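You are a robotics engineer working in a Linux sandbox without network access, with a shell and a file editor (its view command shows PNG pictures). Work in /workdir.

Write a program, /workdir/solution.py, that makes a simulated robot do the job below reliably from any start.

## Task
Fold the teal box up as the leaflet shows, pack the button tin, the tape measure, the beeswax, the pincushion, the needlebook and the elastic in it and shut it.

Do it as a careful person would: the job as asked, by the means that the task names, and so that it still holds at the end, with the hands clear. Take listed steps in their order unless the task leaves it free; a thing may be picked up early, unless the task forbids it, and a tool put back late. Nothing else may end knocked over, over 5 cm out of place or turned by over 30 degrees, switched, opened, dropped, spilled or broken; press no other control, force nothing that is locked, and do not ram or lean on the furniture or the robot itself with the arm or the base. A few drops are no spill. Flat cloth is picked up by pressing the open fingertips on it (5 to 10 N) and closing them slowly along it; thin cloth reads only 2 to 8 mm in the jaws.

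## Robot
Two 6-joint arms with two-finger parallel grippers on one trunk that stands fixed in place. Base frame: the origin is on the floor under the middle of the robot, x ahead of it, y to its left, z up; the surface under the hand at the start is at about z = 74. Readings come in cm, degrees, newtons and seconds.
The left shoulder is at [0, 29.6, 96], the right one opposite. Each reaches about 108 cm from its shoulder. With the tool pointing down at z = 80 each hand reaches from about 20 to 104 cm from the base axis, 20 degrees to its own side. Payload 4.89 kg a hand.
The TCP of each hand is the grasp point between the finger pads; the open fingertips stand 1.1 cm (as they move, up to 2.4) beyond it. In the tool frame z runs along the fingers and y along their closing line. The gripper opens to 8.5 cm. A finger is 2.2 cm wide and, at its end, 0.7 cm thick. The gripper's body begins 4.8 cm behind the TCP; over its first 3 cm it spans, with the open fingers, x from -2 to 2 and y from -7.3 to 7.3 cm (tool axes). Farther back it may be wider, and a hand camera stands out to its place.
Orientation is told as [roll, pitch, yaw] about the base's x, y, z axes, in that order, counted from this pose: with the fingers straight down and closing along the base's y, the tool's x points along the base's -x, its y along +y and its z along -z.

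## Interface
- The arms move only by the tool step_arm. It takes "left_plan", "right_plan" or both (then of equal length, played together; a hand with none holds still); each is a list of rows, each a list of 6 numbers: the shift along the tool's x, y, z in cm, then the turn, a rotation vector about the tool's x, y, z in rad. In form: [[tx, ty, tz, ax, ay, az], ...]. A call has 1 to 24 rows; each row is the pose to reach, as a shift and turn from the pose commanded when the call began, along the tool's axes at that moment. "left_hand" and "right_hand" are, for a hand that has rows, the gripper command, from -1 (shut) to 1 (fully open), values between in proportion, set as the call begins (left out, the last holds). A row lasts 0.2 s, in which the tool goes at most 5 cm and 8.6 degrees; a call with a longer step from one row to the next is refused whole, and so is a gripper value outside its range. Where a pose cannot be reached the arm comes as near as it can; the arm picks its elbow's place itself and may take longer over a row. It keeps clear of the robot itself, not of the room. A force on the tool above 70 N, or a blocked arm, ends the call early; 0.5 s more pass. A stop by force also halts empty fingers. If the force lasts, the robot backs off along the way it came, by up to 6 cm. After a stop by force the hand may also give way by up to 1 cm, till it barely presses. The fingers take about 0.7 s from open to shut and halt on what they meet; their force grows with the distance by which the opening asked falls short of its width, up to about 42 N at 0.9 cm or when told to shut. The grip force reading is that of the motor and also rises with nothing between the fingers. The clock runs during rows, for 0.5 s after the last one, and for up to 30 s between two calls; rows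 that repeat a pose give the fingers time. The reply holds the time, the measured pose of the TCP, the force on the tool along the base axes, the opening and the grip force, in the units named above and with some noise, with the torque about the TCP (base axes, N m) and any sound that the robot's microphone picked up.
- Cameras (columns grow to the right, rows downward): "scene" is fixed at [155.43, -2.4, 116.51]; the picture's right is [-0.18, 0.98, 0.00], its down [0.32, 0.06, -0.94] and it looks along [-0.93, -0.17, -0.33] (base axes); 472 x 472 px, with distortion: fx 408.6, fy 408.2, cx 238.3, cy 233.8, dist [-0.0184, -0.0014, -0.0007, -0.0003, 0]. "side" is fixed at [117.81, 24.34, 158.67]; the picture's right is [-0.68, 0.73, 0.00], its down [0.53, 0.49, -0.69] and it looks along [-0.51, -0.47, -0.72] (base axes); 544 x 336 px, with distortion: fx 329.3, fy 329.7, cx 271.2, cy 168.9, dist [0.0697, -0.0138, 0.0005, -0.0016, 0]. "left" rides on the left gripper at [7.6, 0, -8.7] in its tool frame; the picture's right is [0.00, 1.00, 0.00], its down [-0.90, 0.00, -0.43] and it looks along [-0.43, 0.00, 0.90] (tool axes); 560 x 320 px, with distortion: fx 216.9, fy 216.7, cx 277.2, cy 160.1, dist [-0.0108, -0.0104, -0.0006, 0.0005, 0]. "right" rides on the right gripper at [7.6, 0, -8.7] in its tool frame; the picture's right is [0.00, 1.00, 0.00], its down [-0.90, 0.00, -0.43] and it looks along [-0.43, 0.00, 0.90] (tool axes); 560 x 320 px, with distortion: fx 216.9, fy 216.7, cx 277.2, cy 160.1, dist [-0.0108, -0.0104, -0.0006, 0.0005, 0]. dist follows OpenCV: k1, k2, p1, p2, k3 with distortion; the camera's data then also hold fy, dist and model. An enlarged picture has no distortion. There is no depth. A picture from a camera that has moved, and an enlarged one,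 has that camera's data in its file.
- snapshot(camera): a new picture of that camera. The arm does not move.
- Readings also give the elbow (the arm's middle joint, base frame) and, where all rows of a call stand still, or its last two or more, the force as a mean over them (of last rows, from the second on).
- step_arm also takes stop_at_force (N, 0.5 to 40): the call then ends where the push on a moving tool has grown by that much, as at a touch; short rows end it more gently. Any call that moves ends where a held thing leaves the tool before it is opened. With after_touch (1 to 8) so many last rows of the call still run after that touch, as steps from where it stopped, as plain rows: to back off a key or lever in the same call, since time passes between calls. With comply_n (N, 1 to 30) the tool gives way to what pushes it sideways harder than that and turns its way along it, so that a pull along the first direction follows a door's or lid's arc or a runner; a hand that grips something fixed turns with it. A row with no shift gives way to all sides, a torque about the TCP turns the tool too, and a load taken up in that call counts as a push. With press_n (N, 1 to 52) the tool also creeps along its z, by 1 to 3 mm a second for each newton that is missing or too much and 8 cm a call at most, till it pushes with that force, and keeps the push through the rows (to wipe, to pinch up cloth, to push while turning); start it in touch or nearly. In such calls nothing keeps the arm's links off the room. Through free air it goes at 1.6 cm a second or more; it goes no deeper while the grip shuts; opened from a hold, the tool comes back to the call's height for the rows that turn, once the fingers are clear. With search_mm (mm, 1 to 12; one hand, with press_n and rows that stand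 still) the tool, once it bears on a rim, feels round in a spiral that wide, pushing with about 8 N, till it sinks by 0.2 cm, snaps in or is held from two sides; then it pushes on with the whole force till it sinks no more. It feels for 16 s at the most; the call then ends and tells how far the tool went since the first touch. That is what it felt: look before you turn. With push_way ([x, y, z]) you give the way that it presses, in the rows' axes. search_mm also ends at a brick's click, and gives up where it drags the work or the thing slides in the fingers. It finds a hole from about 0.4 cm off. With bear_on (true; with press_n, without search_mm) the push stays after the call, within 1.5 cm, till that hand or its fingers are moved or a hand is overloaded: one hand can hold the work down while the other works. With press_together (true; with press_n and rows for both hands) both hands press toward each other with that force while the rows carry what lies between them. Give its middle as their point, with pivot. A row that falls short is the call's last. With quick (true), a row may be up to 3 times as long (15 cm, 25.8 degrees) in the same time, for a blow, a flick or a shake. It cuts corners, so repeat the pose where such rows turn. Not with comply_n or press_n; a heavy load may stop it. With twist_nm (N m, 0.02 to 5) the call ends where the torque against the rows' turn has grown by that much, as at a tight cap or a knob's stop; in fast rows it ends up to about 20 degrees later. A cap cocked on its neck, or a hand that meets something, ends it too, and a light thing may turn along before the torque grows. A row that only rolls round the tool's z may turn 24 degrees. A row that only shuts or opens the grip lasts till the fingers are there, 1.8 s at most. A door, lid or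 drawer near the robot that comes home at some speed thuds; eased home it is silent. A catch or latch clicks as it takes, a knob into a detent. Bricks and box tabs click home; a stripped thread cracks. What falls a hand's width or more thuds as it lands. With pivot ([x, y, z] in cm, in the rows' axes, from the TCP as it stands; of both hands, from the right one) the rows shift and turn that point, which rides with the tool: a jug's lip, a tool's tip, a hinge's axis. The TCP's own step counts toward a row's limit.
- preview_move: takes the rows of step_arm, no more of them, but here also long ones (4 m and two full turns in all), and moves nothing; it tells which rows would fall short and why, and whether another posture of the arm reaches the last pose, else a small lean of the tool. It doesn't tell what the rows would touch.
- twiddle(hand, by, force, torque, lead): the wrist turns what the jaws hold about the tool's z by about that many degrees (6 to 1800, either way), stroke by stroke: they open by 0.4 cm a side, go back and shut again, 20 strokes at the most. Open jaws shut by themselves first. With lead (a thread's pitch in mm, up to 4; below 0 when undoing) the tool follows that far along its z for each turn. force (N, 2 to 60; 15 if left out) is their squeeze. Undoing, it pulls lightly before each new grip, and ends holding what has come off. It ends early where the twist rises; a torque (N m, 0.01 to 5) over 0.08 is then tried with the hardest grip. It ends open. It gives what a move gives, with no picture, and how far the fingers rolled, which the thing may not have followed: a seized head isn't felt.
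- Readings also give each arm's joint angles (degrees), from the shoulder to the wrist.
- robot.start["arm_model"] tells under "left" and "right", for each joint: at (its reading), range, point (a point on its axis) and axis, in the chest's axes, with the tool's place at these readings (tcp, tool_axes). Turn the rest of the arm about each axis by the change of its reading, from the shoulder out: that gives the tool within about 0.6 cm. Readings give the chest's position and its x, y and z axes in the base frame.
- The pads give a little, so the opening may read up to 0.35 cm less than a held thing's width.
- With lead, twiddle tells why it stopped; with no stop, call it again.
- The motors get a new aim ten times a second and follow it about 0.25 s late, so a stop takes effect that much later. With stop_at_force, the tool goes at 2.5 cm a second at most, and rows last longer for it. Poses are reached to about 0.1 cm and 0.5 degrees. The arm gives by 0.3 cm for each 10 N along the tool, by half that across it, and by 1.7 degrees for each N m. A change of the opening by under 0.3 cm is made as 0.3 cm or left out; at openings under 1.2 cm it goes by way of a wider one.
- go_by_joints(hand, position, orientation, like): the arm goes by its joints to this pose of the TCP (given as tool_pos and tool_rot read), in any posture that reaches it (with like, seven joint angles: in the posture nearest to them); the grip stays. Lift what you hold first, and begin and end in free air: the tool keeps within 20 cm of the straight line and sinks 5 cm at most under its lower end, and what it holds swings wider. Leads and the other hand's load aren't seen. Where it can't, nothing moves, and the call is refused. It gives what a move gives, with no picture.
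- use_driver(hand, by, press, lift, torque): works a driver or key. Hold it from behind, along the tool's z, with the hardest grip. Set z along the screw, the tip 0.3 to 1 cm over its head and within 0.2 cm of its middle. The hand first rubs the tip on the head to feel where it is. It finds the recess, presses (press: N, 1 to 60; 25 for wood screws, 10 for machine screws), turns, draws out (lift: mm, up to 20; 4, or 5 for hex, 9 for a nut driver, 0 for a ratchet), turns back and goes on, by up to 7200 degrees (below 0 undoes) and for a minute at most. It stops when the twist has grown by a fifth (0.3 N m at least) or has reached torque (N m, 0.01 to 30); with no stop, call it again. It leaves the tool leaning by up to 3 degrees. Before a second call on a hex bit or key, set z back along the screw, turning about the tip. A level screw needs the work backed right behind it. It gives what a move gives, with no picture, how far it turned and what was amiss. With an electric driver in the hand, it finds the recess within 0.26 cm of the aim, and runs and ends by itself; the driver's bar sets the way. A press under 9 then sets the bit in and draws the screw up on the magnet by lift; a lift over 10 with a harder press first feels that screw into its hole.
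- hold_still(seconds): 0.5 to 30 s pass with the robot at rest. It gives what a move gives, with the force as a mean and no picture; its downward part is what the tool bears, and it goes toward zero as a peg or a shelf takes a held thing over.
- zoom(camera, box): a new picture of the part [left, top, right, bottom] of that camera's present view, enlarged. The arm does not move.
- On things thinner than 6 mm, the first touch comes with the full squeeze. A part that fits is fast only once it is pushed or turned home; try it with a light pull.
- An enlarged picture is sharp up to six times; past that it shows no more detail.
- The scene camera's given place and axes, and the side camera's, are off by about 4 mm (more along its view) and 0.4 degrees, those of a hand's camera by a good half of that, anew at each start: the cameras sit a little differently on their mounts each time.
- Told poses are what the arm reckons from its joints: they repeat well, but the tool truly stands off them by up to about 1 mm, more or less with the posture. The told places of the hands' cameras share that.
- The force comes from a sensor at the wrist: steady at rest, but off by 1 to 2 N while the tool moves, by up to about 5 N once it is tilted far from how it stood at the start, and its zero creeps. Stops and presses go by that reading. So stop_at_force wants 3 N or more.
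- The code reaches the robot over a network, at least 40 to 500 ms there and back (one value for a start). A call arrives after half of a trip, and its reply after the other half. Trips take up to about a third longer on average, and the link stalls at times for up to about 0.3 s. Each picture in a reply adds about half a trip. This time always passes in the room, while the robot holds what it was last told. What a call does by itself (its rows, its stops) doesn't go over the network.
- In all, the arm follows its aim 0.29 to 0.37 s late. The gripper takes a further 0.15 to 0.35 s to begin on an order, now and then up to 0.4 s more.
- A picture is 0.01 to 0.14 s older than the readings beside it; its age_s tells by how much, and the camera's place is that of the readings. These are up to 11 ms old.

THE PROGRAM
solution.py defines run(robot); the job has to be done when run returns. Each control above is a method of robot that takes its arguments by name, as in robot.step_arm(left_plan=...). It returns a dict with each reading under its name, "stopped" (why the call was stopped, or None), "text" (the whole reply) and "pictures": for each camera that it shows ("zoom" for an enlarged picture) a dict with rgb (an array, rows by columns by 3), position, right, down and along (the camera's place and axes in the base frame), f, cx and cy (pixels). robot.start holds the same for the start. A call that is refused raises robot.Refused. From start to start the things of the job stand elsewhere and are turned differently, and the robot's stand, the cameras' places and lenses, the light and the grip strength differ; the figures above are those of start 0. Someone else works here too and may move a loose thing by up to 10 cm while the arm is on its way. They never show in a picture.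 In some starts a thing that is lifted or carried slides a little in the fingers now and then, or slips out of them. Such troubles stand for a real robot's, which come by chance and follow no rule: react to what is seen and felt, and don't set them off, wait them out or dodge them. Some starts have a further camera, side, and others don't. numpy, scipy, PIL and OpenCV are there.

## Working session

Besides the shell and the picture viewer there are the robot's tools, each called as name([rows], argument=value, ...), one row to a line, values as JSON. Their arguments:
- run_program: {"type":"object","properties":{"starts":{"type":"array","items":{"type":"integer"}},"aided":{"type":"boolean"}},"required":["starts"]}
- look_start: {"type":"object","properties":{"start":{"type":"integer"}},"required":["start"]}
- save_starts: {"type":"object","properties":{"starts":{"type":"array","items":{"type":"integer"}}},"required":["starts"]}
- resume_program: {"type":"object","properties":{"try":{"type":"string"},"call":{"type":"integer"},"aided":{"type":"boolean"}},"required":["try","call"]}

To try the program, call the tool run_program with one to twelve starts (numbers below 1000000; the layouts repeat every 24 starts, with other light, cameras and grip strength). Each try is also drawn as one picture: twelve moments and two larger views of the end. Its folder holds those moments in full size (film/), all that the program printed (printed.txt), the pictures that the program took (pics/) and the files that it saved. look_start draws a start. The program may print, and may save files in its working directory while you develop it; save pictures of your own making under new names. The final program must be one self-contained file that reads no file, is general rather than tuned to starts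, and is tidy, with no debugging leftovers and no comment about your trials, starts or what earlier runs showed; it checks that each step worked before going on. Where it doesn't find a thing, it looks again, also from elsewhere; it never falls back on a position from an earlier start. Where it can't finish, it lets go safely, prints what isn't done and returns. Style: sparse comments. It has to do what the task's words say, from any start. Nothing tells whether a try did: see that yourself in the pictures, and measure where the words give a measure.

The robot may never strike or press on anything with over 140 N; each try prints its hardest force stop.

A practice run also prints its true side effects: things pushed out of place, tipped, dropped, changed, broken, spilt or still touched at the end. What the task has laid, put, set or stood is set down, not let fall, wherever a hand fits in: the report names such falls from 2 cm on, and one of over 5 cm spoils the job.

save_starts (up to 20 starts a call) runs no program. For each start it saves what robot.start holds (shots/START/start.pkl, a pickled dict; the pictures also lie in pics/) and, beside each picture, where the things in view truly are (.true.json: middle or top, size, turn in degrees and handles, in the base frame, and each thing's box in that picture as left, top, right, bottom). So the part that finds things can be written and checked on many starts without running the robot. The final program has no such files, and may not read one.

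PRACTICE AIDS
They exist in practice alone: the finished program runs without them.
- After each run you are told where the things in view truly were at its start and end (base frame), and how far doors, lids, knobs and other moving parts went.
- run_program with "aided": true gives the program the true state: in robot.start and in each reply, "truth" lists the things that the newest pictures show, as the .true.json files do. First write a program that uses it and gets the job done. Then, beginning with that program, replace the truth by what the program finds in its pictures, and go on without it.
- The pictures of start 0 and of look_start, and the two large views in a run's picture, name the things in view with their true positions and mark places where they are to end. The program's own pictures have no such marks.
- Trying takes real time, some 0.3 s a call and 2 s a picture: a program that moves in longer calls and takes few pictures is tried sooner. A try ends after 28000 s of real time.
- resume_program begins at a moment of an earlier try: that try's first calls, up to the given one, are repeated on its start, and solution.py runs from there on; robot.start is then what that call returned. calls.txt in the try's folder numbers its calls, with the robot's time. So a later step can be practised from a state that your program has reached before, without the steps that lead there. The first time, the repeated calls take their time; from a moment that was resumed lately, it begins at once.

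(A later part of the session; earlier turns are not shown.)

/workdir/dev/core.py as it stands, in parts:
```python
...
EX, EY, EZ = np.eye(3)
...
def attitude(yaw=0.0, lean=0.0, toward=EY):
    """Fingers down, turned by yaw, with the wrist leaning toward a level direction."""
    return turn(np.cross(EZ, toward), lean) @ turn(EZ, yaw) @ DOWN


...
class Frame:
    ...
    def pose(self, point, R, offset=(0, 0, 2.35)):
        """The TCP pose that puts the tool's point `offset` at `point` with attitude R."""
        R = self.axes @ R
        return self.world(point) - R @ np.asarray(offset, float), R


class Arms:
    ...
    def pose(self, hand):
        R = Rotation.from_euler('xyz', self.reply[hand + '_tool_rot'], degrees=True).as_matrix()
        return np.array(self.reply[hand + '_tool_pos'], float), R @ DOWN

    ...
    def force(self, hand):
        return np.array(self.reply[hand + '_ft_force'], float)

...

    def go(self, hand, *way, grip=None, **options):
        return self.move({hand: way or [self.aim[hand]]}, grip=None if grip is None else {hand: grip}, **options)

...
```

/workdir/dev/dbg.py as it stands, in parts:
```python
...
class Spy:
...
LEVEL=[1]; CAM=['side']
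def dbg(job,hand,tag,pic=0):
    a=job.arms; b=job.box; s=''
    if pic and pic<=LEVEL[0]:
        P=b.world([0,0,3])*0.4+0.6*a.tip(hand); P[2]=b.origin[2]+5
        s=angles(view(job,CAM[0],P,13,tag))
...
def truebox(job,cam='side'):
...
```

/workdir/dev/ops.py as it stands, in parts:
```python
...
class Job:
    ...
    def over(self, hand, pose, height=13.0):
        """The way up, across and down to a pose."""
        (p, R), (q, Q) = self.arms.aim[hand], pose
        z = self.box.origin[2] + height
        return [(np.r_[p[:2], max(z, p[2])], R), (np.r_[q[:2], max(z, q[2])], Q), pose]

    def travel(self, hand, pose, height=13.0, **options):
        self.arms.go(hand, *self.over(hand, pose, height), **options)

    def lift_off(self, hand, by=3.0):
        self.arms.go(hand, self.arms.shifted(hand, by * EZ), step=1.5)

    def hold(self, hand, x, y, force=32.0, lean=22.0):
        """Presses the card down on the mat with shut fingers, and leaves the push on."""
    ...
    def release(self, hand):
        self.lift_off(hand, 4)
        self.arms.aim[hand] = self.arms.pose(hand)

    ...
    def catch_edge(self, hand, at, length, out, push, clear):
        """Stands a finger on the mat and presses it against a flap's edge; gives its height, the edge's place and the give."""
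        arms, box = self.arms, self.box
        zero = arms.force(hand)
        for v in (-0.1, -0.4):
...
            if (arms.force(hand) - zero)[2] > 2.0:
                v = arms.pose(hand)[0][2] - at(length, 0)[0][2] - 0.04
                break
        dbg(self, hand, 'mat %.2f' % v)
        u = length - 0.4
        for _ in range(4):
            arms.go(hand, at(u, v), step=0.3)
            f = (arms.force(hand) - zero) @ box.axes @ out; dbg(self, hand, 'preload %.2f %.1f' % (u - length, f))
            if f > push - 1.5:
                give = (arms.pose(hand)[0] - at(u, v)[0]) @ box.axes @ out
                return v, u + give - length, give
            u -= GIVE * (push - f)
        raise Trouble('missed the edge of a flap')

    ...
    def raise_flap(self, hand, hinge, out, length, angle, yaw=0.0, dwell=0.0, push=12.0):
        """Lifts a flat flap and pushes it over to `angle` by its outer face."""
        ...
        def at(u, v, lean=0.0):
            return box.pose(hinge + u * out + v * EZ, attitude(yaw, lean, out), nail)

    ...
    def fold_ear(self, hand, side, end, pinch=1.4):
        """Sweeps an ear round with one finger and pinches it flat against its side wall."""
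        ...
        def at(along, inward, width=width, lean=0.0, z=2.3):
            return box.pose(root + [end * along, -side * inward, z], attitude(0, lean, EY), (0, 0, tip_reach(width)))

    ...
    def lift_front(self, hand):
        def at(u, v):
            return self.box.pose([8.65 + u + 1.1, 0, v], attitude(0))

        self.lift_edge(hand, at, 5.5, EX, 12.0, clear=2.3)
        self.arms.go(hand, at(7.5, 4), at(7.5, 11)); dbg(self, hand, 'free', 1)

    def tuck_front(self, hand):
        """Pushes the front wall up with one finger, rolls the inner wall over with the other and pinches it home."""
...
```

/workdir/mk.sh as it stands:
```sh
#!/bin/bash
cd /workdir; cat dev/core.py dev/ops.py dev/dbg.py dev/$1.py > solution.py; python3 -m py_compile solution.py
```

resume_program(try="runs/021_start14", call=22, aided=true)

```text
start 14: the program ran to its end; ended at 72 s after 12 calls; force stops 0; side effects: kit box is still touched; picture: runs/025_start14/film.png
truly, at the start (base frame, cm): teal box middle [64.0, -13.4, 74.3], turned 78.0 degrees; button tin middle [102.0, -31.0, 75.9], turned -180.0 degrees; teal box inside top [63.9, -13.4, 74.4], turned 78.0 degrees; tape measure middle [93.0, -22.0, 75.8], turned -180.0 degrees; beeswax middle [102.0, -13.0, 75.8], turned -180.0 degrees; pincushion middle [93.0, -31.0, 75.9], turned -180.0 degrees; needlebook middle [102.0, -22.0, 75.8], turned -176.0 degrees; elastic middle [93.0, -13.0, 75.8], turned 177.0 degrees; helicopter leaflet middle [48.0, -48.9, 87.3], turned 0.0 degrees; lower rotor middle [62.5, -62.3, 74.7], turned 0.0 degrees; teal box right back ear middle [55.5, 0.9, 74.3], turned to 0.0 degrees (shut 90.0, open 0.0); helicopter frame middle [56.5, -68.5,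 75.8], turned 0.0 degrees; teal box left side middle [61.5, -25.5, 74.3], turned to 0.0 degrees (shut 90.0, open 0.0); teal box right lid wing middle [44.4, 2.2, 74.3], turned to 0.0 degrees (shut 90.0, open 0.0); teal box right side middle [66.6, -1.4, 74.3], turned to 0.0 degrees (shut 90.0, open 0.0); teal box left back ear middle [50.5, -23.1, 74.3], turned to 0.0 degrees (shut 90.0, open 0.0)
truly, at the end (base frame, cm): teal box middle [58.1, -6.9, 74.3], turned 89.0 degrees; button tin middle [102.0, -31.0, 75.9], turned -180.0 degrees; teal box inside top [58.0, -6.9, 74.4], turned 89.0 degrees; tape measure middle [93.0, -22.0, 75.8], turned -180.0 degrees; beeswax middle [102.0, -13.0, 75.8], turned -180.0 degrees; pincushion middle [93.0, -31.0, 75.9], turned -180.0 degrees; needlebook middle [102.0, -22.0, 75.8], turned -176.0 degrees; elastic middle [93.0, -13.0, 75.8], turned 177.0 degrees; teal box right back ear middle [50.0, 0.1, 77.1], turned to 90.5 degrees (shut 90.0, open 0.0); teal box left side middle [58.0, -19.2, 74.3], turned to 0.0 degrees (shut 90.0, open 0.0); teal box right side middle [58.3, 2.9, 76.9], turned to 86.1 degrees (shut 90.0, open 0.0); teal box back wall middle [46.8, -6.8, 74.3], turned to 0.0 degrees (shut 90.0, open 0.0); teal box front wall middle [69.5, -7.1, 74.3], turned to -0.0 degrees (shut 90.0, open 0.0); teal box right front ear middle [66.5, -0.1, 77.1], turned to 92.3 degrees (shut 90.0, open 0.0); teal box left back ear middle [46.7, -19.1, 74.3], turned to 0.0 degrees (shut 90.0, open 0.0); teal box left front ear middle [69.2, -19.4, 74.3], turned to 0.0 degrees (shut 90.0, open 0.0)
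truly, parts that move: teal box right back ear turns from 90 (shut) to 0 (open) degrees: 0 at the start, -40.6 to 168.6 on the way, 90.5 at the end; teal box left side turns from 90 (shut) to 0 (open) degrees: 0 at the start, 0 to 0 on the way, 0 at the end; teal box right lid wing turns from 90 (shut) to 0 (open) degrees: 0 at the start, 0 to 0.1 on the way, 0.1 at the end; teal box right side turns from 90 (shut) to 0 (open) degrees: 0 at the start, -0.9 to 150 on the way, 86.1 at the end; teal box left back ear turns from 90 (shut) to 0 (open) degrees: 0 at the start, 0 to 0 on the way, 0 at the end; teal box lid turns from 90 (shut) to 0 (open) degrees: -0 at the start, -0 to -0 on the way, 0 at the end; teal box front wall turns from 90 (shut) to 0 (open) degrees: -0 at the start, -0 to -0 on the way, -0 at the end; teal box left front ear turns from 90 (shut) to 0 (open) degrees: -0 at the start, -0 to -0 on the way, 0 at the end
23 BOX [58.14 -6.96] -0.9 tilt 0 P=85 PF=-17 PB=-17
27 l pinched tip [4.84 9.22 2.25] F [-0.4  0.5  0.4] w 1.25 H 31 P=89 PF=168
32 l pinched tip [-4.7   9.23  2.22] F [0.1 0.  0.9] w 1.25 H 33 P=89 PF=92 PB=169
34 BOX [58.14 -6.92] -0.8 tilt 0 P=86 PF=92 PB=90
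```

```bash
cd /workdir && python3 - <<'E'
s=open('dev/ops.py').read()
s=s.replace("""        self.arms.go(hand, *self.over(hand, pose, height), **options)
""","""        self.arms.go(hand, *self.over(hand, pose, height), **options)
        if self.arms.settle(hand):
            self.arms.go(hand, pose)
""")
a=s.index("        for v in (-0.1, -0.4):"); b=s.index("        dbg(self, hand, 'mat")
s=s[:a]+'''        for v in (-0.1, -0.4):
            arms.go(hand, at(length + clear, v), step=0.3)
            f = (arms.force(hand) - zero)[2]
            if f > 2.0:
                v += 0.04 * (f - 1.5)
                break
'''+s[b:]
open('dev/ops.py','w').write(s)
s=open('dev/core.py').read()
s=s.replace('''    def go(self, hand''','''    def settle(self, hand):
        """In free air: takes the measured pose for the commanded one, if they have drifted apart."""
        (p, R), (q, Q) = self.pose(hand), self.aim[hand]
        apart = np.linalg.norm(p - q) > 0.2 or np.trace(R.T @ Q) < 2.9998
        if apart:
            self.aim[hand] = p, R
        return apart

    def go(self, hand''')
open('dev/core.py','w').write(s)
E
cat > dev/x3.py <<'E'
def run(robot):
    job=Job(Spy(robot,33)); arms=job.arms; LEVEL[0]=1
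    truebox(job)
    job.release('right'); job.travel('right',job.box.pose([0,-17,12],attitude(0)))
    job.hold('left',0,4.5)
    job.raise_flap('right',[0,-9.65],-EY,5.35,160,dwell=3); truebox(job)
    job.fold_ear('right',-1,-1); job.fold_ear('right',-1,1); truebox(job)
    job.release('left'); job.hold('left',-3.3,4.5,38)
    job.raise_flap('right',[14.1,0],EX,5.65,160,yaw=90,dwell=2); truebox(job)
    job.lift_front('right'); job.tuck_front('right'); truebox(job)
E
./mk.sh x3
```

```text
(no output)
```

resume_program(try="runs/025_start14", call=33, aided=true)

```text
start 14: the program ran to its end; ended at 209 s after 79 calls; force stops 0; side effects: kit box is still touched; picture: runs/026_start14/film.png
truly, at the start (base frame, cm): teal box middle [64.0, -13.4, 74.3], turned 78.0 degrees; button tin middle [102.0, -31.0, 75.9], turned -180.0 degrees; teal box inside top [63.9, -13.4, 74.4], turned 78.0 degrees; tape measure middle [93.0, -22.0, 75.8], turned -180.0 degrees; beeswax middle [102.0, -13.0, 75.8], turned -180.0 degrees; pincushion middle [93.0, -31.0, 75.9], turned -180.0 degrees; needlebook middle [102.0, -22.0, 75.8], turned -176.0 degrees; elastic middle [93.0, -13.0, 75.8], turned 177.0 degrees; helicopter leaflet middle [48.0, -48.9, 87.3], turned 0.0 degrees; lower rotor middle [62.5, -62.3, 74.7], turned 0.0 degrees; teal box right back ear middle [55.5, 0.9, 74.3], turned to 0.0 degrees (shut 90.0, open 0.0); helicopter frame middle [56.5, -68.5, 75.8], turned 0.0 degrees; teal box left side middle [61.5, -25.5, 74.3], turned to 0.0 degrees (shut 90.0, open 0.0); teal box right lid wing middle [44.4, 2.2, 74.3], turned to 0.0 degrees (shut 90.0, open 0.0); teal box right side middle [66.6, -1.4, 74.3], turned to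 0.0 degrees (shut 90.0, open 0.0); teal box left back ear middle [50.5, -23.1, 74.3], turned to 0.0 degrees (shut 90.0, open 0.0)
truly, at the end (base frame, cm): teal box middle [58.1, -7.0, 74.3], turned 89.0 degrees; button tin middle [102.0, -31.0, 75.9], turned -180.0 degrees; teal box inside top [58.0, -7.0, 74.4], turned 89.0 degrees; tape measure middle [93.0, -22.0, 75.8], turned -180.0 degrees; beeswax middle [102.0, -13.0, 75.8], turned -180.0 degrees; pincushion middle [93.0, -31.0, 75.9], turned -180.0 degrees; needlebook middle [102.0, -22.0, 75.8], turned -176.0 degrees; elastic middle [93.0, -13.0, 75.8], turned 177.0 degrees; teal box right back ear middle [49.9, 0.0, 77.1], turned to 90.4 degrees (shut 90.0, open 0.0); teal box inner wall middle [67.2, -7.1, 79.7], turned to 32.9 degrees (shut 90.0, open 0.0); teal box right side middle [58.3, 2.9, 76.9], turned to 86.1 degrees (shut 90.0, open 0.0); teal box wall top middle [69.9, -7.1, 78.7], turned to 79.4 degrees (shut 90.0, open 0.0); teal box front wall middle [68.5, -7.1, 76.3], turned to 50.9 degrees (shut 90.0, open 0.0); teal box back wall middle [46.8, -6.8, 74.3], turned to 0.0 degrees (shut 90.0, open 0.0); teal box left front ear middle [66.5, -13.9, 77.0], turned to 88.4 degrees (shut 90.0, open 0.0); teal box right front ear middle [66.7, -0.2, 77.1], turned to 87.7 degrees (shut 90.0, open 0.0)
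truly, parts that move: teal box right back ear turns from 90 (shut) to 0 (open) degrees: 0 at the start, -17.2 to 168.6 on the way, 90.4 at the end; teal box left side turns from 90 (shut) to 0 (open) degrees: 0 at the start, 0 to 154 on the way, 87.5 at the end; teal box right lid wing turns from 90 (shut) to 0 (open) degrees: 0 at the start, 0 to 0.1 on the way, 0.1 at the end; teal box right side turns from 90 (shut) to 0 (open) degrees: 0 at the start, 0 to 91.5 on the way, 86.1 at the end; teal box left back ear turns from 90 (shut) to 0 (open) degrees: 0 at the start, -55.3 to 167.4 on the way, 92.1 at the end; teal box right front ear turns from 90 (shut) to 0 (open) degrees: -17.3 at the start, -17.3 to 168.4 on the way, 87.7 at the end; teal box back wall turns from 90 (shut) to 0 (open) degrees: 0 at the start, 0 to 0 on the way, 0 at the end; teal box front wall turns from 90 (shut) to 0 (open) degrees: 0 at the start, 0 to 89.8 on the way, 50.9 at the end
.1 -0.8 36.9] w 0.0 H 0 
70 r mat -0.12 tip [21.14 -0.04  0.08] F [-0.3 -0.8  9.2] w 0.0 H 37 
71 r preload -0.40 6.8 tip [20.2  -0.08  0.09] F [ 6.6 -0.2  3. ] w 0.0 H 36 
72 r preload -0.66 12.1 tip [20.14 -0.07  0.07] F [11.9 -0.   0.6] w 0.0 H 37 
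73 r arc tip [17.3  -0.1   5.05] F [ 5.9 -1.6  3.9] w 0.0 H 36 
74 r back tip [20.71 -0.05  2.76] F [-0.7 -0.2  0.1] w 0.0 H 37 
76 r fold tip [10.55 -0.01  1.83] F [ 2.3 -0.5  3. ] w 0.0 H 37 P=86 NF=94 PF=94 PB=90 FW=1 WT=148 IW=11
77 r dwelt tip [10.54 -0.01  1.81] F [ 2.  -0.1  2.9] w 0.0 H 37 
79 BOX [58.03 -6.96] -1.0 tilt 0 P=86 PF=92 NB=92 PB=90 WT=84 IW=3
81 r mat -0.05 tip [17.54 -0.01  0.08] F [-2.   0.3  3.3] w 0.0 H 37 
82 r preload -0.40 9.4 tip [15.21 -0.09  0.09] F [ 9.  -0.3  1.4] w 0.0 H 37 
83 r preload -0.53 15.8 tip [15.19 -0.11  0.11] F [15.4  0.2  0.3] w 0.0 H 38 
84 r arc tip [12.32 -0.13  4.8 ] F [ 4.7 -0.9  2.2] w 0.0 H 37 
85 r back tip [15.78 -0.08  2.72] F [-0.6 -0.4  0.1] w 0.0 H 37 
87 r free tip [17.15 -0.04 11.09] F [-0.5 -0.5  0. ] w 0.0 H 36 P=86 PF=92 NB=92 PB=90 FW=28 WT=85 IW=3
90 r wall tip [ 5.17 -0.08  6.52] F [ 2.5 -0.4  0.1] w 8.12 H 37 P=86 NF=92 PF=98 PB=90 FW=87 WT=80 IW=3
93 r narrow tip [ 7.03 -0.09  5.9 ] F [ 0.6 -0.1 -0.8] w 4.85 H 37 P=86 NF=90 PF=94 PB=90 FW=86 WT=80 IW=3
95 r lean15 tip [ 6.43 -0.05  4.89] F [2.  1.  0.8] w 4.85 H 37 P=88 NF=94 PF=99 PB=90 FW=89 WT=85 IW=5
97 r lean0 tip [ 6.42 -0.04  4.3 ] F [ 1.6 -1.2  2.8] w 4.85 H 37 P=92 NF=93 PF=98 PB=90 FW=90 WT=96 IW=8
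99 r down tip [ 6.4  -0.03  3.5 ] F [ 0.2 -1.7  8.4] w 5.02 H 37 P=92 NF=92 PF=96 PB=90 FW=90 WT=93 IW=21
 ! 100 ['stopped in row 3 (right hand): the held thing left the tool; the commanded pose is now the measured one']
101 r pinch 3.7 gf 3 tip [ 7.01 -0.04  2.6 ] F [ 1.5 -0.6  1.7] w 3.83 H 37 P=92 NF=90 PF=91 PB=90 FW=88 WT=97 IW=37
 ! 102 ['stopped in row 3 (right hand): the held thing left the tool; the commanded pose is now the measured one']
103 r pinch 2.7 gf 4 tip [ 7.49 -0.01  2.13] F [-2.6 -1.   2.2] w 2.81 H 37 P=91 NF=90 PF=90 PB=90 FW=89 WT=98 IW=53
105 r pinch 1.8 gf 10 tip [ 7.79 -0.    2.13] F [-7.8 -2.1  5.1] w 2.15 H 36 P=91 NF=90 PF=90 PB=90 FW=89 WT=98 IW=62
107 r pinch 1.3 gf 20 tip [7.81 0.01 2.12] F [-11.8  -2.6   6.3] w 2.15 H 36 P=91 NF=90 PF=90 PB=90 FW=89 WT=97 IW=62
109 r pinch 0.9 gf 20 tip [7.91 0.05 2.12] F [-14.4  -2.6   6.7] w 2.11 H 38 P=91 NF=90 PF=90 PB=90 FW=89 WT=97 IW=63
112 BOX [58.14 -6.99] -0.8 tilt 0 P=86 NF=88 PF=88 PB=90 FW=51 WT=79 IW=33
```

```bash
cd /workdir && cat dev/core.py && cat mk.sh vw.sh
```

```text
import cv2
import numpy as np
from scipy.spatial.transform import Rotation

HANDS = ('left', 'right')
OTHER = {'left': 'right', 'right': 'left'}
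EX, EY, EZ = np.eye(3)
DOWN = np.diag([-1.0, 1.0, -1.0])


class Trouble(Exception):
    pass


def sind(a):
    return np.sin(np.radians(a))


def cosd(a):
    return np.cos(np.radians(a))


def turn(axis, degrees):
    return Rotation.from_rotvec(np.radians(degrees) * np.asarray(axis, float)).as_matrix()


def attitude(yaw=0.0, lean=0.0, toward=EY):
    """Fingers down, turned by yaw, with the wrist leaning toward a level direction."""
    return turn(np.cross(EZ, toward), lean) @ turn(EZ, yaw) @ DOWN


def tip_reach(width):
    """How far the fingertips stand beyond the TCP at an opening."""
    return float(np.interp(width, [0, 2, 4, 6, 7.5, 8.5], [2.35, 2.36, 2.19, 1.85, 1.45, 1.08]))


class Frame:
    def __init__(self, origin, yaw):
        self.origin, self.yaw = np.array(origin, float), float(yaw)
        self.axes = turn(EZ, yaw)

    def world(self, p):
        return self.origin + np.asarray(p, float) @ self.axes.T

    def local(self, p):
        return (np.asarray(p, float) - self.origin) @ self.axes

    def pose(self, point, R, offset=(0, 0, 2.35)):
        """The TCP pose that puts the tool's point `offset` at `point` with attitude R."""
        R = self.axes @ R
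        return self.world(point) - R @ np.asarray(offset, float), R


class Arms:
    def __init__(self, robot):
        self.robot, self.reply = robot, robot.start
        self.aim = {h: self.pose(h) for h in HANDS}
        self.sounds = ''

    def pose(self, hand):
        R = Rotation.from_euler('xyz', self.reply[hand + '_tool_rot'], degrees=True).as_matrix()
        return np.array(self.reply[hand + '_tool_pos'], float), R @ DOWN

    def tip(self, hand, offset=(0, 0, 2.35)):
        p, R = self.pose(hand)
        return p + R @ np.asarray(offset, float)

    def force(self, hand):
        return np.array(self.reply[hand + '_ft_force'], float)

    def width(self, hand):
        return self.reply[hand + '_grip_width']

    def rows(self, hand, way, step, swing):
        rows, (p, R) = [], self.aim[hand]
        for q, Q in way:
            w = Rotation.from_matrix(R.T @ Q).as_rotvec()
            n = max(1, int(np.ceil(max(np.linalg.norm(q - p) / step, np.degrees(np.linalg.norm(w)) / swing) - 1e-6)))
            rows += [(p + (q - p) * i / n, R @ Rotation.from_rotvec(w * i / n).as_matrix()) for i in range(1, n + 1)]
            p, R = q, Q
        return rows

    def move(self, ways, step=4.0, swing=7.5, rest=0, grip=None, **options):
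        """Plays the ways (lists of TCP poses) of one or both hands; returns why it stopped early, or None."""
        rows = {h: self.rows(h, way, step, swing) for h, way in ways.items()}
        count = max(map(len, rows.values())) + rest
        for h, width in (grip or {}).items():
            options[h + '_hand'] = float(np.clip(width / 4.25 - 1, -1, 1))
        for first in range(0, count, 24):
            plans = {}
            for h, r in rows.items():
                p, R = self.aim[h]
                part = [r[min(i, len(r) - 1)] for i in range(first, min(count, first + 24))]
                plans[h + '_plan'] = [np.r_[R.T @ (q - p), Rotation.from_matrix(R.T @ Q).as_rotvec()].tolist()
                                      for q, Q in part]
                self.aim[h] = part[-1]
            self.reply = self.robot.step_arm(**plans, **options)
            stopped = self.reply['stopped']
            if not stopped and 'out of reach' in self.reply['text']:
                stopped = 'out of reach'
            if stopped:
                for h in rows:
                    p, R = self.pose(h)
                    near = np.trace(R.T @ self.aim[h][1]) > 2.9995
                    self.aim[h] = p, self.aim[h][1] if near else R
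                return stopped
        return None

    def settle(self, hand):
        """In free air: takes the measured pose for the commanded one, if they have drifted apart."""
        (p, R), (q, Q) = self.pose(hand), self.aim[hand]
        apart = np.linalg.norm(p - q) > 0.2 or np.trace(R.T @ Q) < 2.9998
        if apart:
            self.aim[hand] = p, R
        return apart

    def go(self, hand, *way, grip=None, **options):
        return self.move({hand: way or [self.aim[hand]]}, grip=None if grip is None else {hand: grip}, **options)

    def shifted(self, hand, by):
        p, R = self.aim[hand]
        return p + by, R

    def feel(self, hand, by, force=4.0, step=0.3):
        """Moves until a touch; says whether there was one."""
        return bool(self.go(hand, self.shifted(hand, by), step=step, stop_at_force=force))

    def wait(self, seconds):
        self.reply = self.robot.hold_still(seconds=seconds)
#!/bin/bash
cd /workdir; cat dev/core.py dev/ops.py dev/dbg.py dev/$1.py > solution.py; python3 -m py_compile solution.py
#!/bin/bash
# montage of the latest run's v*.png : vw.sh cols width [first last]
cd /workdir; python3 - "$@" <<'P'
import sys; sys.path.insert(0,'dev')
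from tl import *
d=sorted(glob.glob('runs/*'))[-1]; F=sorted(glob.glob(d+'/v*.png')); a=[int(x) for x in sys.argv[1:]]
if len(a)>2: F=[f for f in F if a[2]<=int(f[-7:-4])<=a[3]]
mont([cv2.imread(f) for f in F],a[0],'dev/a.png',a[1])
P
```

```bash
cd /workdir && cat dev/ops.py && cat dev/dbg.py && cat dev/x4.py && cat dev/x3.py
```

```text
CARD = 0.3
TIP = 2.35
FINGER = 0.6
OUTWARD = {'left': 1, 'right': -1}
GIVE = 0.05


class Job:
    def __init__(self, robot):
        self.robot, self.arms = robot, Arms(robot)
        self.box = None

    def over(self, hand, pose, height=13.0):
        """The way up, across and down to a pose."""
        (p, R), (q, Q) = self.arms.aim[hand], pose
        z = self.box.origin[2] + height
        return [(np.r_[p[:2], max(z, p[2])], R), (np.r_[q[:2], max(z, q[2])], Q), pose]

    def travel(self, hand, pose, height=13.0, **options):
        self.arms.go(hand, *self.over(hand, pose, height), **options)
        if self.arms.settle(hand):
            self.arms.go(hand, pose)

    def lift_off(self, hand, by=3.0):
        self.arms.go(hand, self.arms.shifted(hand, by * EZ), step=1.5)

    def hold(self, hand, x, y, force=32.0, lean=22.0):
        """Presses the card down on the mat with shut fingers, and leaves the push on."""
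        arms, s = self.arms, OUTWARD[hand]
        R, toe = attitude(-90 * s, lean, s * EY), (1.1, 0, TIP)
        self.travel(hand, self.box.pose([x, y, CARD + 0.4], R, toe), grip=0)
        zero = arms.force(hand)
        arms.go(hand, self.box.pose([x, y, CARD - 0.45], R, toe), step=0.4)
        f = arms.force(hand) - zero; dbg(self, hand, 'hold1 %s' % f)
        if f[2] < 4:
            raise Trouble('no card under the fingers')
        arms.go(hand, arms.shifted(hand, np.r_[f[:2] * 0.025 * force / f[2], (f[2] - force) * 0.04]), step=0.4)
        arms.go(hand, press_n=force, push_way=(-R[2]).tolist(), bear_on=True); dbg(self, hand, 'hold2 %s' % (arms.force(hand) - zero))

    def release(self, hand):
        self.lift_off(hand, 4)
        self.arms.aim[hand] = self.arms.pose(hand)

    def slide(self, goal, spots):
        arms = self.arms
        R = {h: attitude(0, 10, EY) for h in HANDS}
        arms.move({h: self.over(h, self.box.pose(np.r_[spots[h], 1.0], R[h])) for h in HANDS}, grip={h: 0 for h in HANDS})
        arms.move({h: [self.box.pose(np.r_[spots[h], CARD - 0.35], R[h])] for h in HANDS}, step=0.5)
        for h in HANDS: dbg(self, h, 'slide')
        grasp = {h: (self.box.local(arms.aim[h][0]), self.box.axes.T @ arms.aim[h][1]) for h in HANDS}
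        frames = [Frame(self.box.origin + (goal.origin - self.box.origin) * t,
                        self.box.yaw + (goal.yaw - self.box.yaw) * t) for t in np.linspace(0, 1, 16)[1:]]
        arms.move({h: [f.pose(*grasp[h], (0, 0, 0)) for f in frames] for h in HANDS}, rest=1)
        for h in HANDS: dbg(self, h, 'slid')
        arms.move({h: [arms.shifted(h, 3 * EZ)] for h in HANDS}, step=1.5)
        self.box = goal

    def catch_edge(self, hand, at, length, out, push, clear):
        """Stands a finger on the mat and presses it against a flap's edge; gives its height, the edge's place and the give."""
        arms, box = self.arms, self.box
        zero = arms.force(hand)
        for v in (-0.1, -0.4):
            arms.go(hand, at(length + clear, v), step=0.3)
            f = (arms.force(hand) - zero)[2]
            if f > 2.0:
                v += 0.04 * (f - 1.5)
                break
        dbg(self, hand, 'mat %.2f' % v)
        u = length - 0.4
        for _ in range(4):
            arms.go(hand, at(u, v), step=0.3)
            f = (arms.force(hand) - zero) @ box.axes @ out; dbg(self, hand, 'preload %.2f %.1f' % (u - length, f))
            if f > push - 1.5:
                give = (arms.pose(hand)[0] - at(u, v)[0]) @ box.axes @ out
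                return v, u + give - length, give
            u -= GIVE * (push - f)
        raise Trouble('missed the edge of a flap')

    def lift_edge(self, hand, at, length, out, push, clear=0.8):
        """Lifts a flat panel by friction on its edge and lets it spring back part of the way."""
        self.travel(hand, at(length + clear, 0.7), grip=0)
        v, shift, give = self.catch_edge(hand, at, length, out, push, clear)
        up = [at(shift + (length - give) * cosd(a), v + length * sind(a)) for a in range(4, 61, 4)]
        back = [at(shift + (length + r) * cosd(a), v + length * sind(a)) for a, r in ((52, -0.2), (44, 0), (36, 0.4), (30, 1.6))]
        self.arms.go(hand, *up, step=1); dbg(self, hand, 'arc', 2)
        self.arms.go(hand, *back, step=1); dbg(self, hand, 'back', 2)

    def raise_flap(self, hand, hinge, out, length, angle, yaw=0.0, dwell=0.0, push=12.0):
        """Lifts a flat flap and pushes it over to `angle` by its outer face."""
        arms, box = self.arms, self.box
        hinge = np.r_[hinge, 0.0]
        nail = np.array([0, 0, TIP]) - FINGER * attitude(yaw).T @ out
        r = length - 1.15

        def at(u, v, lean=0.0):
            return box.pose(hinge + u * out + v * EZ, attitude(yaw, lean, out), nail)

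        def shove(a):
            if a < 90:
                return at(length * cosd(a) + 0.15 * sind(a), length * sind(a) - 1.0)
            return at(r * cosd(a) + 0.15 * sind(a), 0.15 + r * sind(a) - 0.15 * cosd(a), (a - 90) / 5)

        self.lift_edge(hand, at, length, out, push)
        arms.go(hand, at(length + 1.0, 1.0), *map(shove, np.arange(22, angle, 8)), shove(angle), step=1.2, rest=1); dbg(self, hand, 'fold', 1)
        if dwell:
            arms.wait(dwell); dbg(self, hand, 'dwelt')
        arms.go(hand, *map(shove, np.linspace(angle, 55, 7)), at(length, length + 2), step=2)

    def fold_ear(self, hand, side, end, pinch=1.4):
        """Sweeps an ear round with one finger and pinches it flat against its side wall."""
        arms, box = self.arms, self.box
        R, width = attitude(0), 7.0
        root = np.array([8.35 * end, 9.65 * side, 0.0])

        def at(along, inward, width=width, lean=0.0, z=2.3):
            return box.pose(root + [end * along, -side * inward, z], attitude(0, lean, EY), (0, 0, tip_reach(width)))

        def sweep(a):
            back = 0.75 * np.interp(a, [70, 110], [1, 0])
            return at(4.2 * cosd(a) + 1.1 * sind(max(a, 0)), 4.2 * sind(a) - back - width / 2)

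        arms.go(hand, *self.over(hand, at(3.3, -width / 2 - 5.4, lean=8), 10), grip=width)
        arms.go(hand, *map(sweep, np.linspace(-30, 130, 17)), at(-3.6, -0.2), step=1.5)
        arms.go(hand, at(-3.6, 0.4, pinch), grip=pinch, rest=5); dbg(self, hand, 'pinched', 1)
        arms.go(hand, *[arms.aim[hand]] * 3, at(-3.6, 1.3, 3.3), at(-3.6, 1.3, 3.3, z=8.0), grip=3.3, step=1.2)

    def lift_front(self, hand):
        def at(u, v):
            return self.box.pose([8.65 + u + 1.1, 0, v], attitude(0))

        self.lift_edge(hand, at, 5.5, EX, 12.0, clear=2.3)
        self.arms.go(hand, at(7.5, 4), at(7.5, 11)); dbg(self, hand, 'free', 1)

    def tuck_front(self, hand):
        """Pushes the front wall up with one finger, rolls the inner wall over with the other and pinches it home."""
        arms, box = self.arms, self.box
        yaw = -90 * OUTWARD[hand]
        outward = attitude(yaw).T @ EX

        def at(x, z, width, lean=0.0):
            return box.pose([x, 0, z], attitude(yaw, lean, EX), outward * width / 2 + [0, 0, tip_reach(width)])

        def wall(a):
            return at(8.65 + 4.4 * cosd(a) + 0.15 * sind(a), 0.15 + 4.4 * sind(a) - 0.15 * cosd(a), 8.0, np.interp(a, [30, 80], [25, 42]))

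        self.travel(hand, at(15.5, 1.2, 8.0, 25), grip=8.0)
        arms.go(hand, *map(wall, (20, 30, 40, 50, 60, 70, 80, 90)), step=1.2); dbg(self, hand, 'wall', 1)
        arms.go(hand, at(9.0, 4.55, 6.4, 42), grip=6.4, rest=2)
        arms.go(hand, at(9.0, 4.55, 4.8, 42), grip=4.8, rest=2); dbg(self, hand, 'narrow', 1)
        arms.go(hand, at(8.8, 4.5, 4.8, 15), swing=6); dbg(self, hand, 'lean15', 1)
        arms.go(hand, at(8.8, 4.4, 4.8, 0), swing=5); dbg(self, hand, 'lean0', 1)
        arms.go(hand, at(8.8, 3.3, 4.8), step=0.4); dbg(self, hand, 'down', 1)
        for w, z in ((3.7, 2.6), (2.7, 2.2), (1.8, 2.0), (1.3, 2.0), (0.9, 2.0)):
            arms.go(hand, at(8.9 - (0.1 if w < 1.4 else 0), z, w), grip=w, rest=3); dbg(self, hand, 'pinch %.1f gf %.0f' % (w, arms.reply[hand + '_gripper_force']), 1)
        arms.go(hand, grip=3.5, rest=3)
        self.lift_off(hand, 7)

np.set_printoptions(precision=2,suppress=True,linewidth=200)
class Spy:
    def __init__(s,robot,n0=0): s._r=robot; s.start=robot.start; s.n=n0; s.Refused=robot.Refused; s.cams=dict(robot.start.get('pictures',{})); s.th={}; s.last=None
    def __getattr__(s,name):
        f=getattr(s._r,name)
        def call(**k):
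            r=f(**k); s.n+=1; s.last=r
            for t in r.get('truth') or []: s.th[t['name']]=t
            if name=='snapshot': s.cams[k['camera']]=r['pictures'][k['camera']]
            ex=[l for l in r['text'].split('\n') if l and not l.startswith(('clock','left_','right_','chest','left joints','right joints','hardest press','stops so far')) and 'as was asked' not in l]
            if ex and name not in ('zoom','snapshot'): print(' !',s.n,str(ex)[:230])
            return r
        return call
def dproj(c,P):
    d=np.asarray(P,float)-c['position']; z=d@c['along']
    return np.array([c['f']*(d@c['right'])/z+c['cx'],c['f']*(d@c['down'])/z+c['cy']])
SHORT={'left side':'N','right side':'P','left front ear':'NF','right front ear':'PF','left back ear':'NB','right back ear':'PB','front wall':'FW','wall top':'WT','inner wall':'IW','back wall':'BW','lid':'LID','lid flap':'FL','left lid wing':'NW','right lid wing':'PW'}
def angles(r):
    d={SHORT[t['name'][9:]]:t['now'] for t in r.get('truth') or [] if 'now' in t and 'teal' in t['name']}
    return ' '.join('%s=%.0f'%(k,d[k]) for k in SHORT.values() if k in d and abs(d[k])>0.5)
def view(job,cam,P,rad,name):
    sp=job.robot
    if cam not in sp.cams: sp.snapshot(camera=cam)
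    c=sp.cams[cam]; u,v=dproj(c,P); h,w=c['rgb'].shape[:2]
    a=c['f']*rad/((np.array(P)-c['position'])@c['along']); b=a*w/h
    r=sp.zoom(camera=cam,box=[int(x) for x in [max(0,u-b),max(0,v-a),min(w,u+b),min(h,v+a)]])
    im=r['pictures']['zoom']['rgb'][:,:,::-1].copy(); cv2.putText(im,'%d %s'%(sp.n,name),(4,16),0,.55,(0,0,255),2)
    cv2.imwrite('v%03d.png'%sp.n,im)
    return r
LEVEL=[1]; CAM=['side']
def dbg(job,hand,tag,pic=0):
    a=job.arms; b=job.box; s=''
    if pic and pic<=LEVEL[0]:
        P=b.world([0,0,3])*0.4+0.6*a.tip(hand); P[2]=b.origin[2]+5
        s=angles(view(job,CAM[0],P,13,tag))
    if pic or LEVEL[0]>0: print(job.robot.n,hand[0],tag,'tip',b.local(a.tip(hand)),'F',(a.force(hand)@b.axes).round(1),'w',a.width(hand),'H %.0f'%a.force(OTHER[hand])[2],s)
PIV={'left side':(0,-9.65),'right side':(0,9.65),'front wall':(8.65,0),'back wall':(-8.65,0)}
def truebox(job,cam='side'):
    r=job.robot.snapshot(camera=cam); T={t['name']:t for t in r['truth']}
    b=T['teal box']; c=np.array(b['centre']); yaw=b['yaw']-90
    A=[[0,0]];Q=[c[:2]]
    for n,p in PIV.items():
        if 'teal box '+n in T: A.append(p);Q.append(T['teal box '+n]['pivot'][:2])
    A=np.array(A,float);Q=np.array(Q); a=A-A.mean(0); q=Q-Q.mean(0)
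    if len(A)>2: yaw=np.degrees(np.arctan2((a[:,0]*q[:,1]-a[:,1]*q[:,0]).sum(),(a*q).sum()))
    o=Q.mean(0)-turn(EZ,yaw)[:2,:2]@A.mean(0)
    job.box=Frame([o[0],o[1],74.07],yaw); print(job.robot.n,'BOX',o,'%.1f'%yaw,'tilt',b['tilt'],angles(r))
def run(robot):
    job=Job(Spy(robot)); arms=job.arms; truebox(job); LEVEL[0]=1
    arms.move({'right':[(np.array([70,-20,110.]),DOWN)],'left':[(np.array([45,10,105.]),DOWN)]})
    job.slide(Frame([57,-5.5,74.07],2),{'left':[-20,0],'right':[11,0]}); truebox(job)
    job.travel('left',job.box.pose([0,22,12],attitude(0)))
    job.hold('right',0,-4.5)
    job.raise_flap('left',[0,9.65],EY,5.35,160,dwell=3); truebox(job)
    job.fold_ear('left',1,1); job.fold_ear('left',1,-1); truebox(job)
    job.release('right'); job.travel('right',job.box.pose([0,-17,12],attitude(0)))
    job.hold('left',0,4.5)
    job.raise_flap('right',[0,-9.65],-EY,5.35,167,dwell=3); truebox(job)
    job.fold_ear('right',-1,-1); job.fold_ear('right',-1,1); truebox(job)
    job.release('left'); job.hold('left',-3.3,4.5,38)
    job.raise_flap('right',[14.1,0],EX,5.65,160,yaw=90,dwell=2); truebox(job)
    job.lift_front('right'); job.tuck_front('right'); truebox(job)
def run(robot):
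    job=Job(Spy(robot,33)); arms=job.arms; LEVEL[0]=1
    truebox(job)
    job.release('right'); job.travel('right',job.box.pose([0,-17,12],attitude(0)))
    job.hold('left',0,4.5)
    job.raise_flap('right',[0,-9.65],-EY,5.35,160,dwell=3); truebox(job)
    job.fold_ear('right',-1,-1); job.fold_ear('right',-1,1); truebox(job)
    job.release('left'); job.hold('left',-3.3,4.5,38)
    job.raise_flap('right',[14.1,0],EX,5.65,160,yaw=90,dwell=2); truebox(job)
    job.lift_front('right'); job.tuck_front('right'); truebox(job)
```

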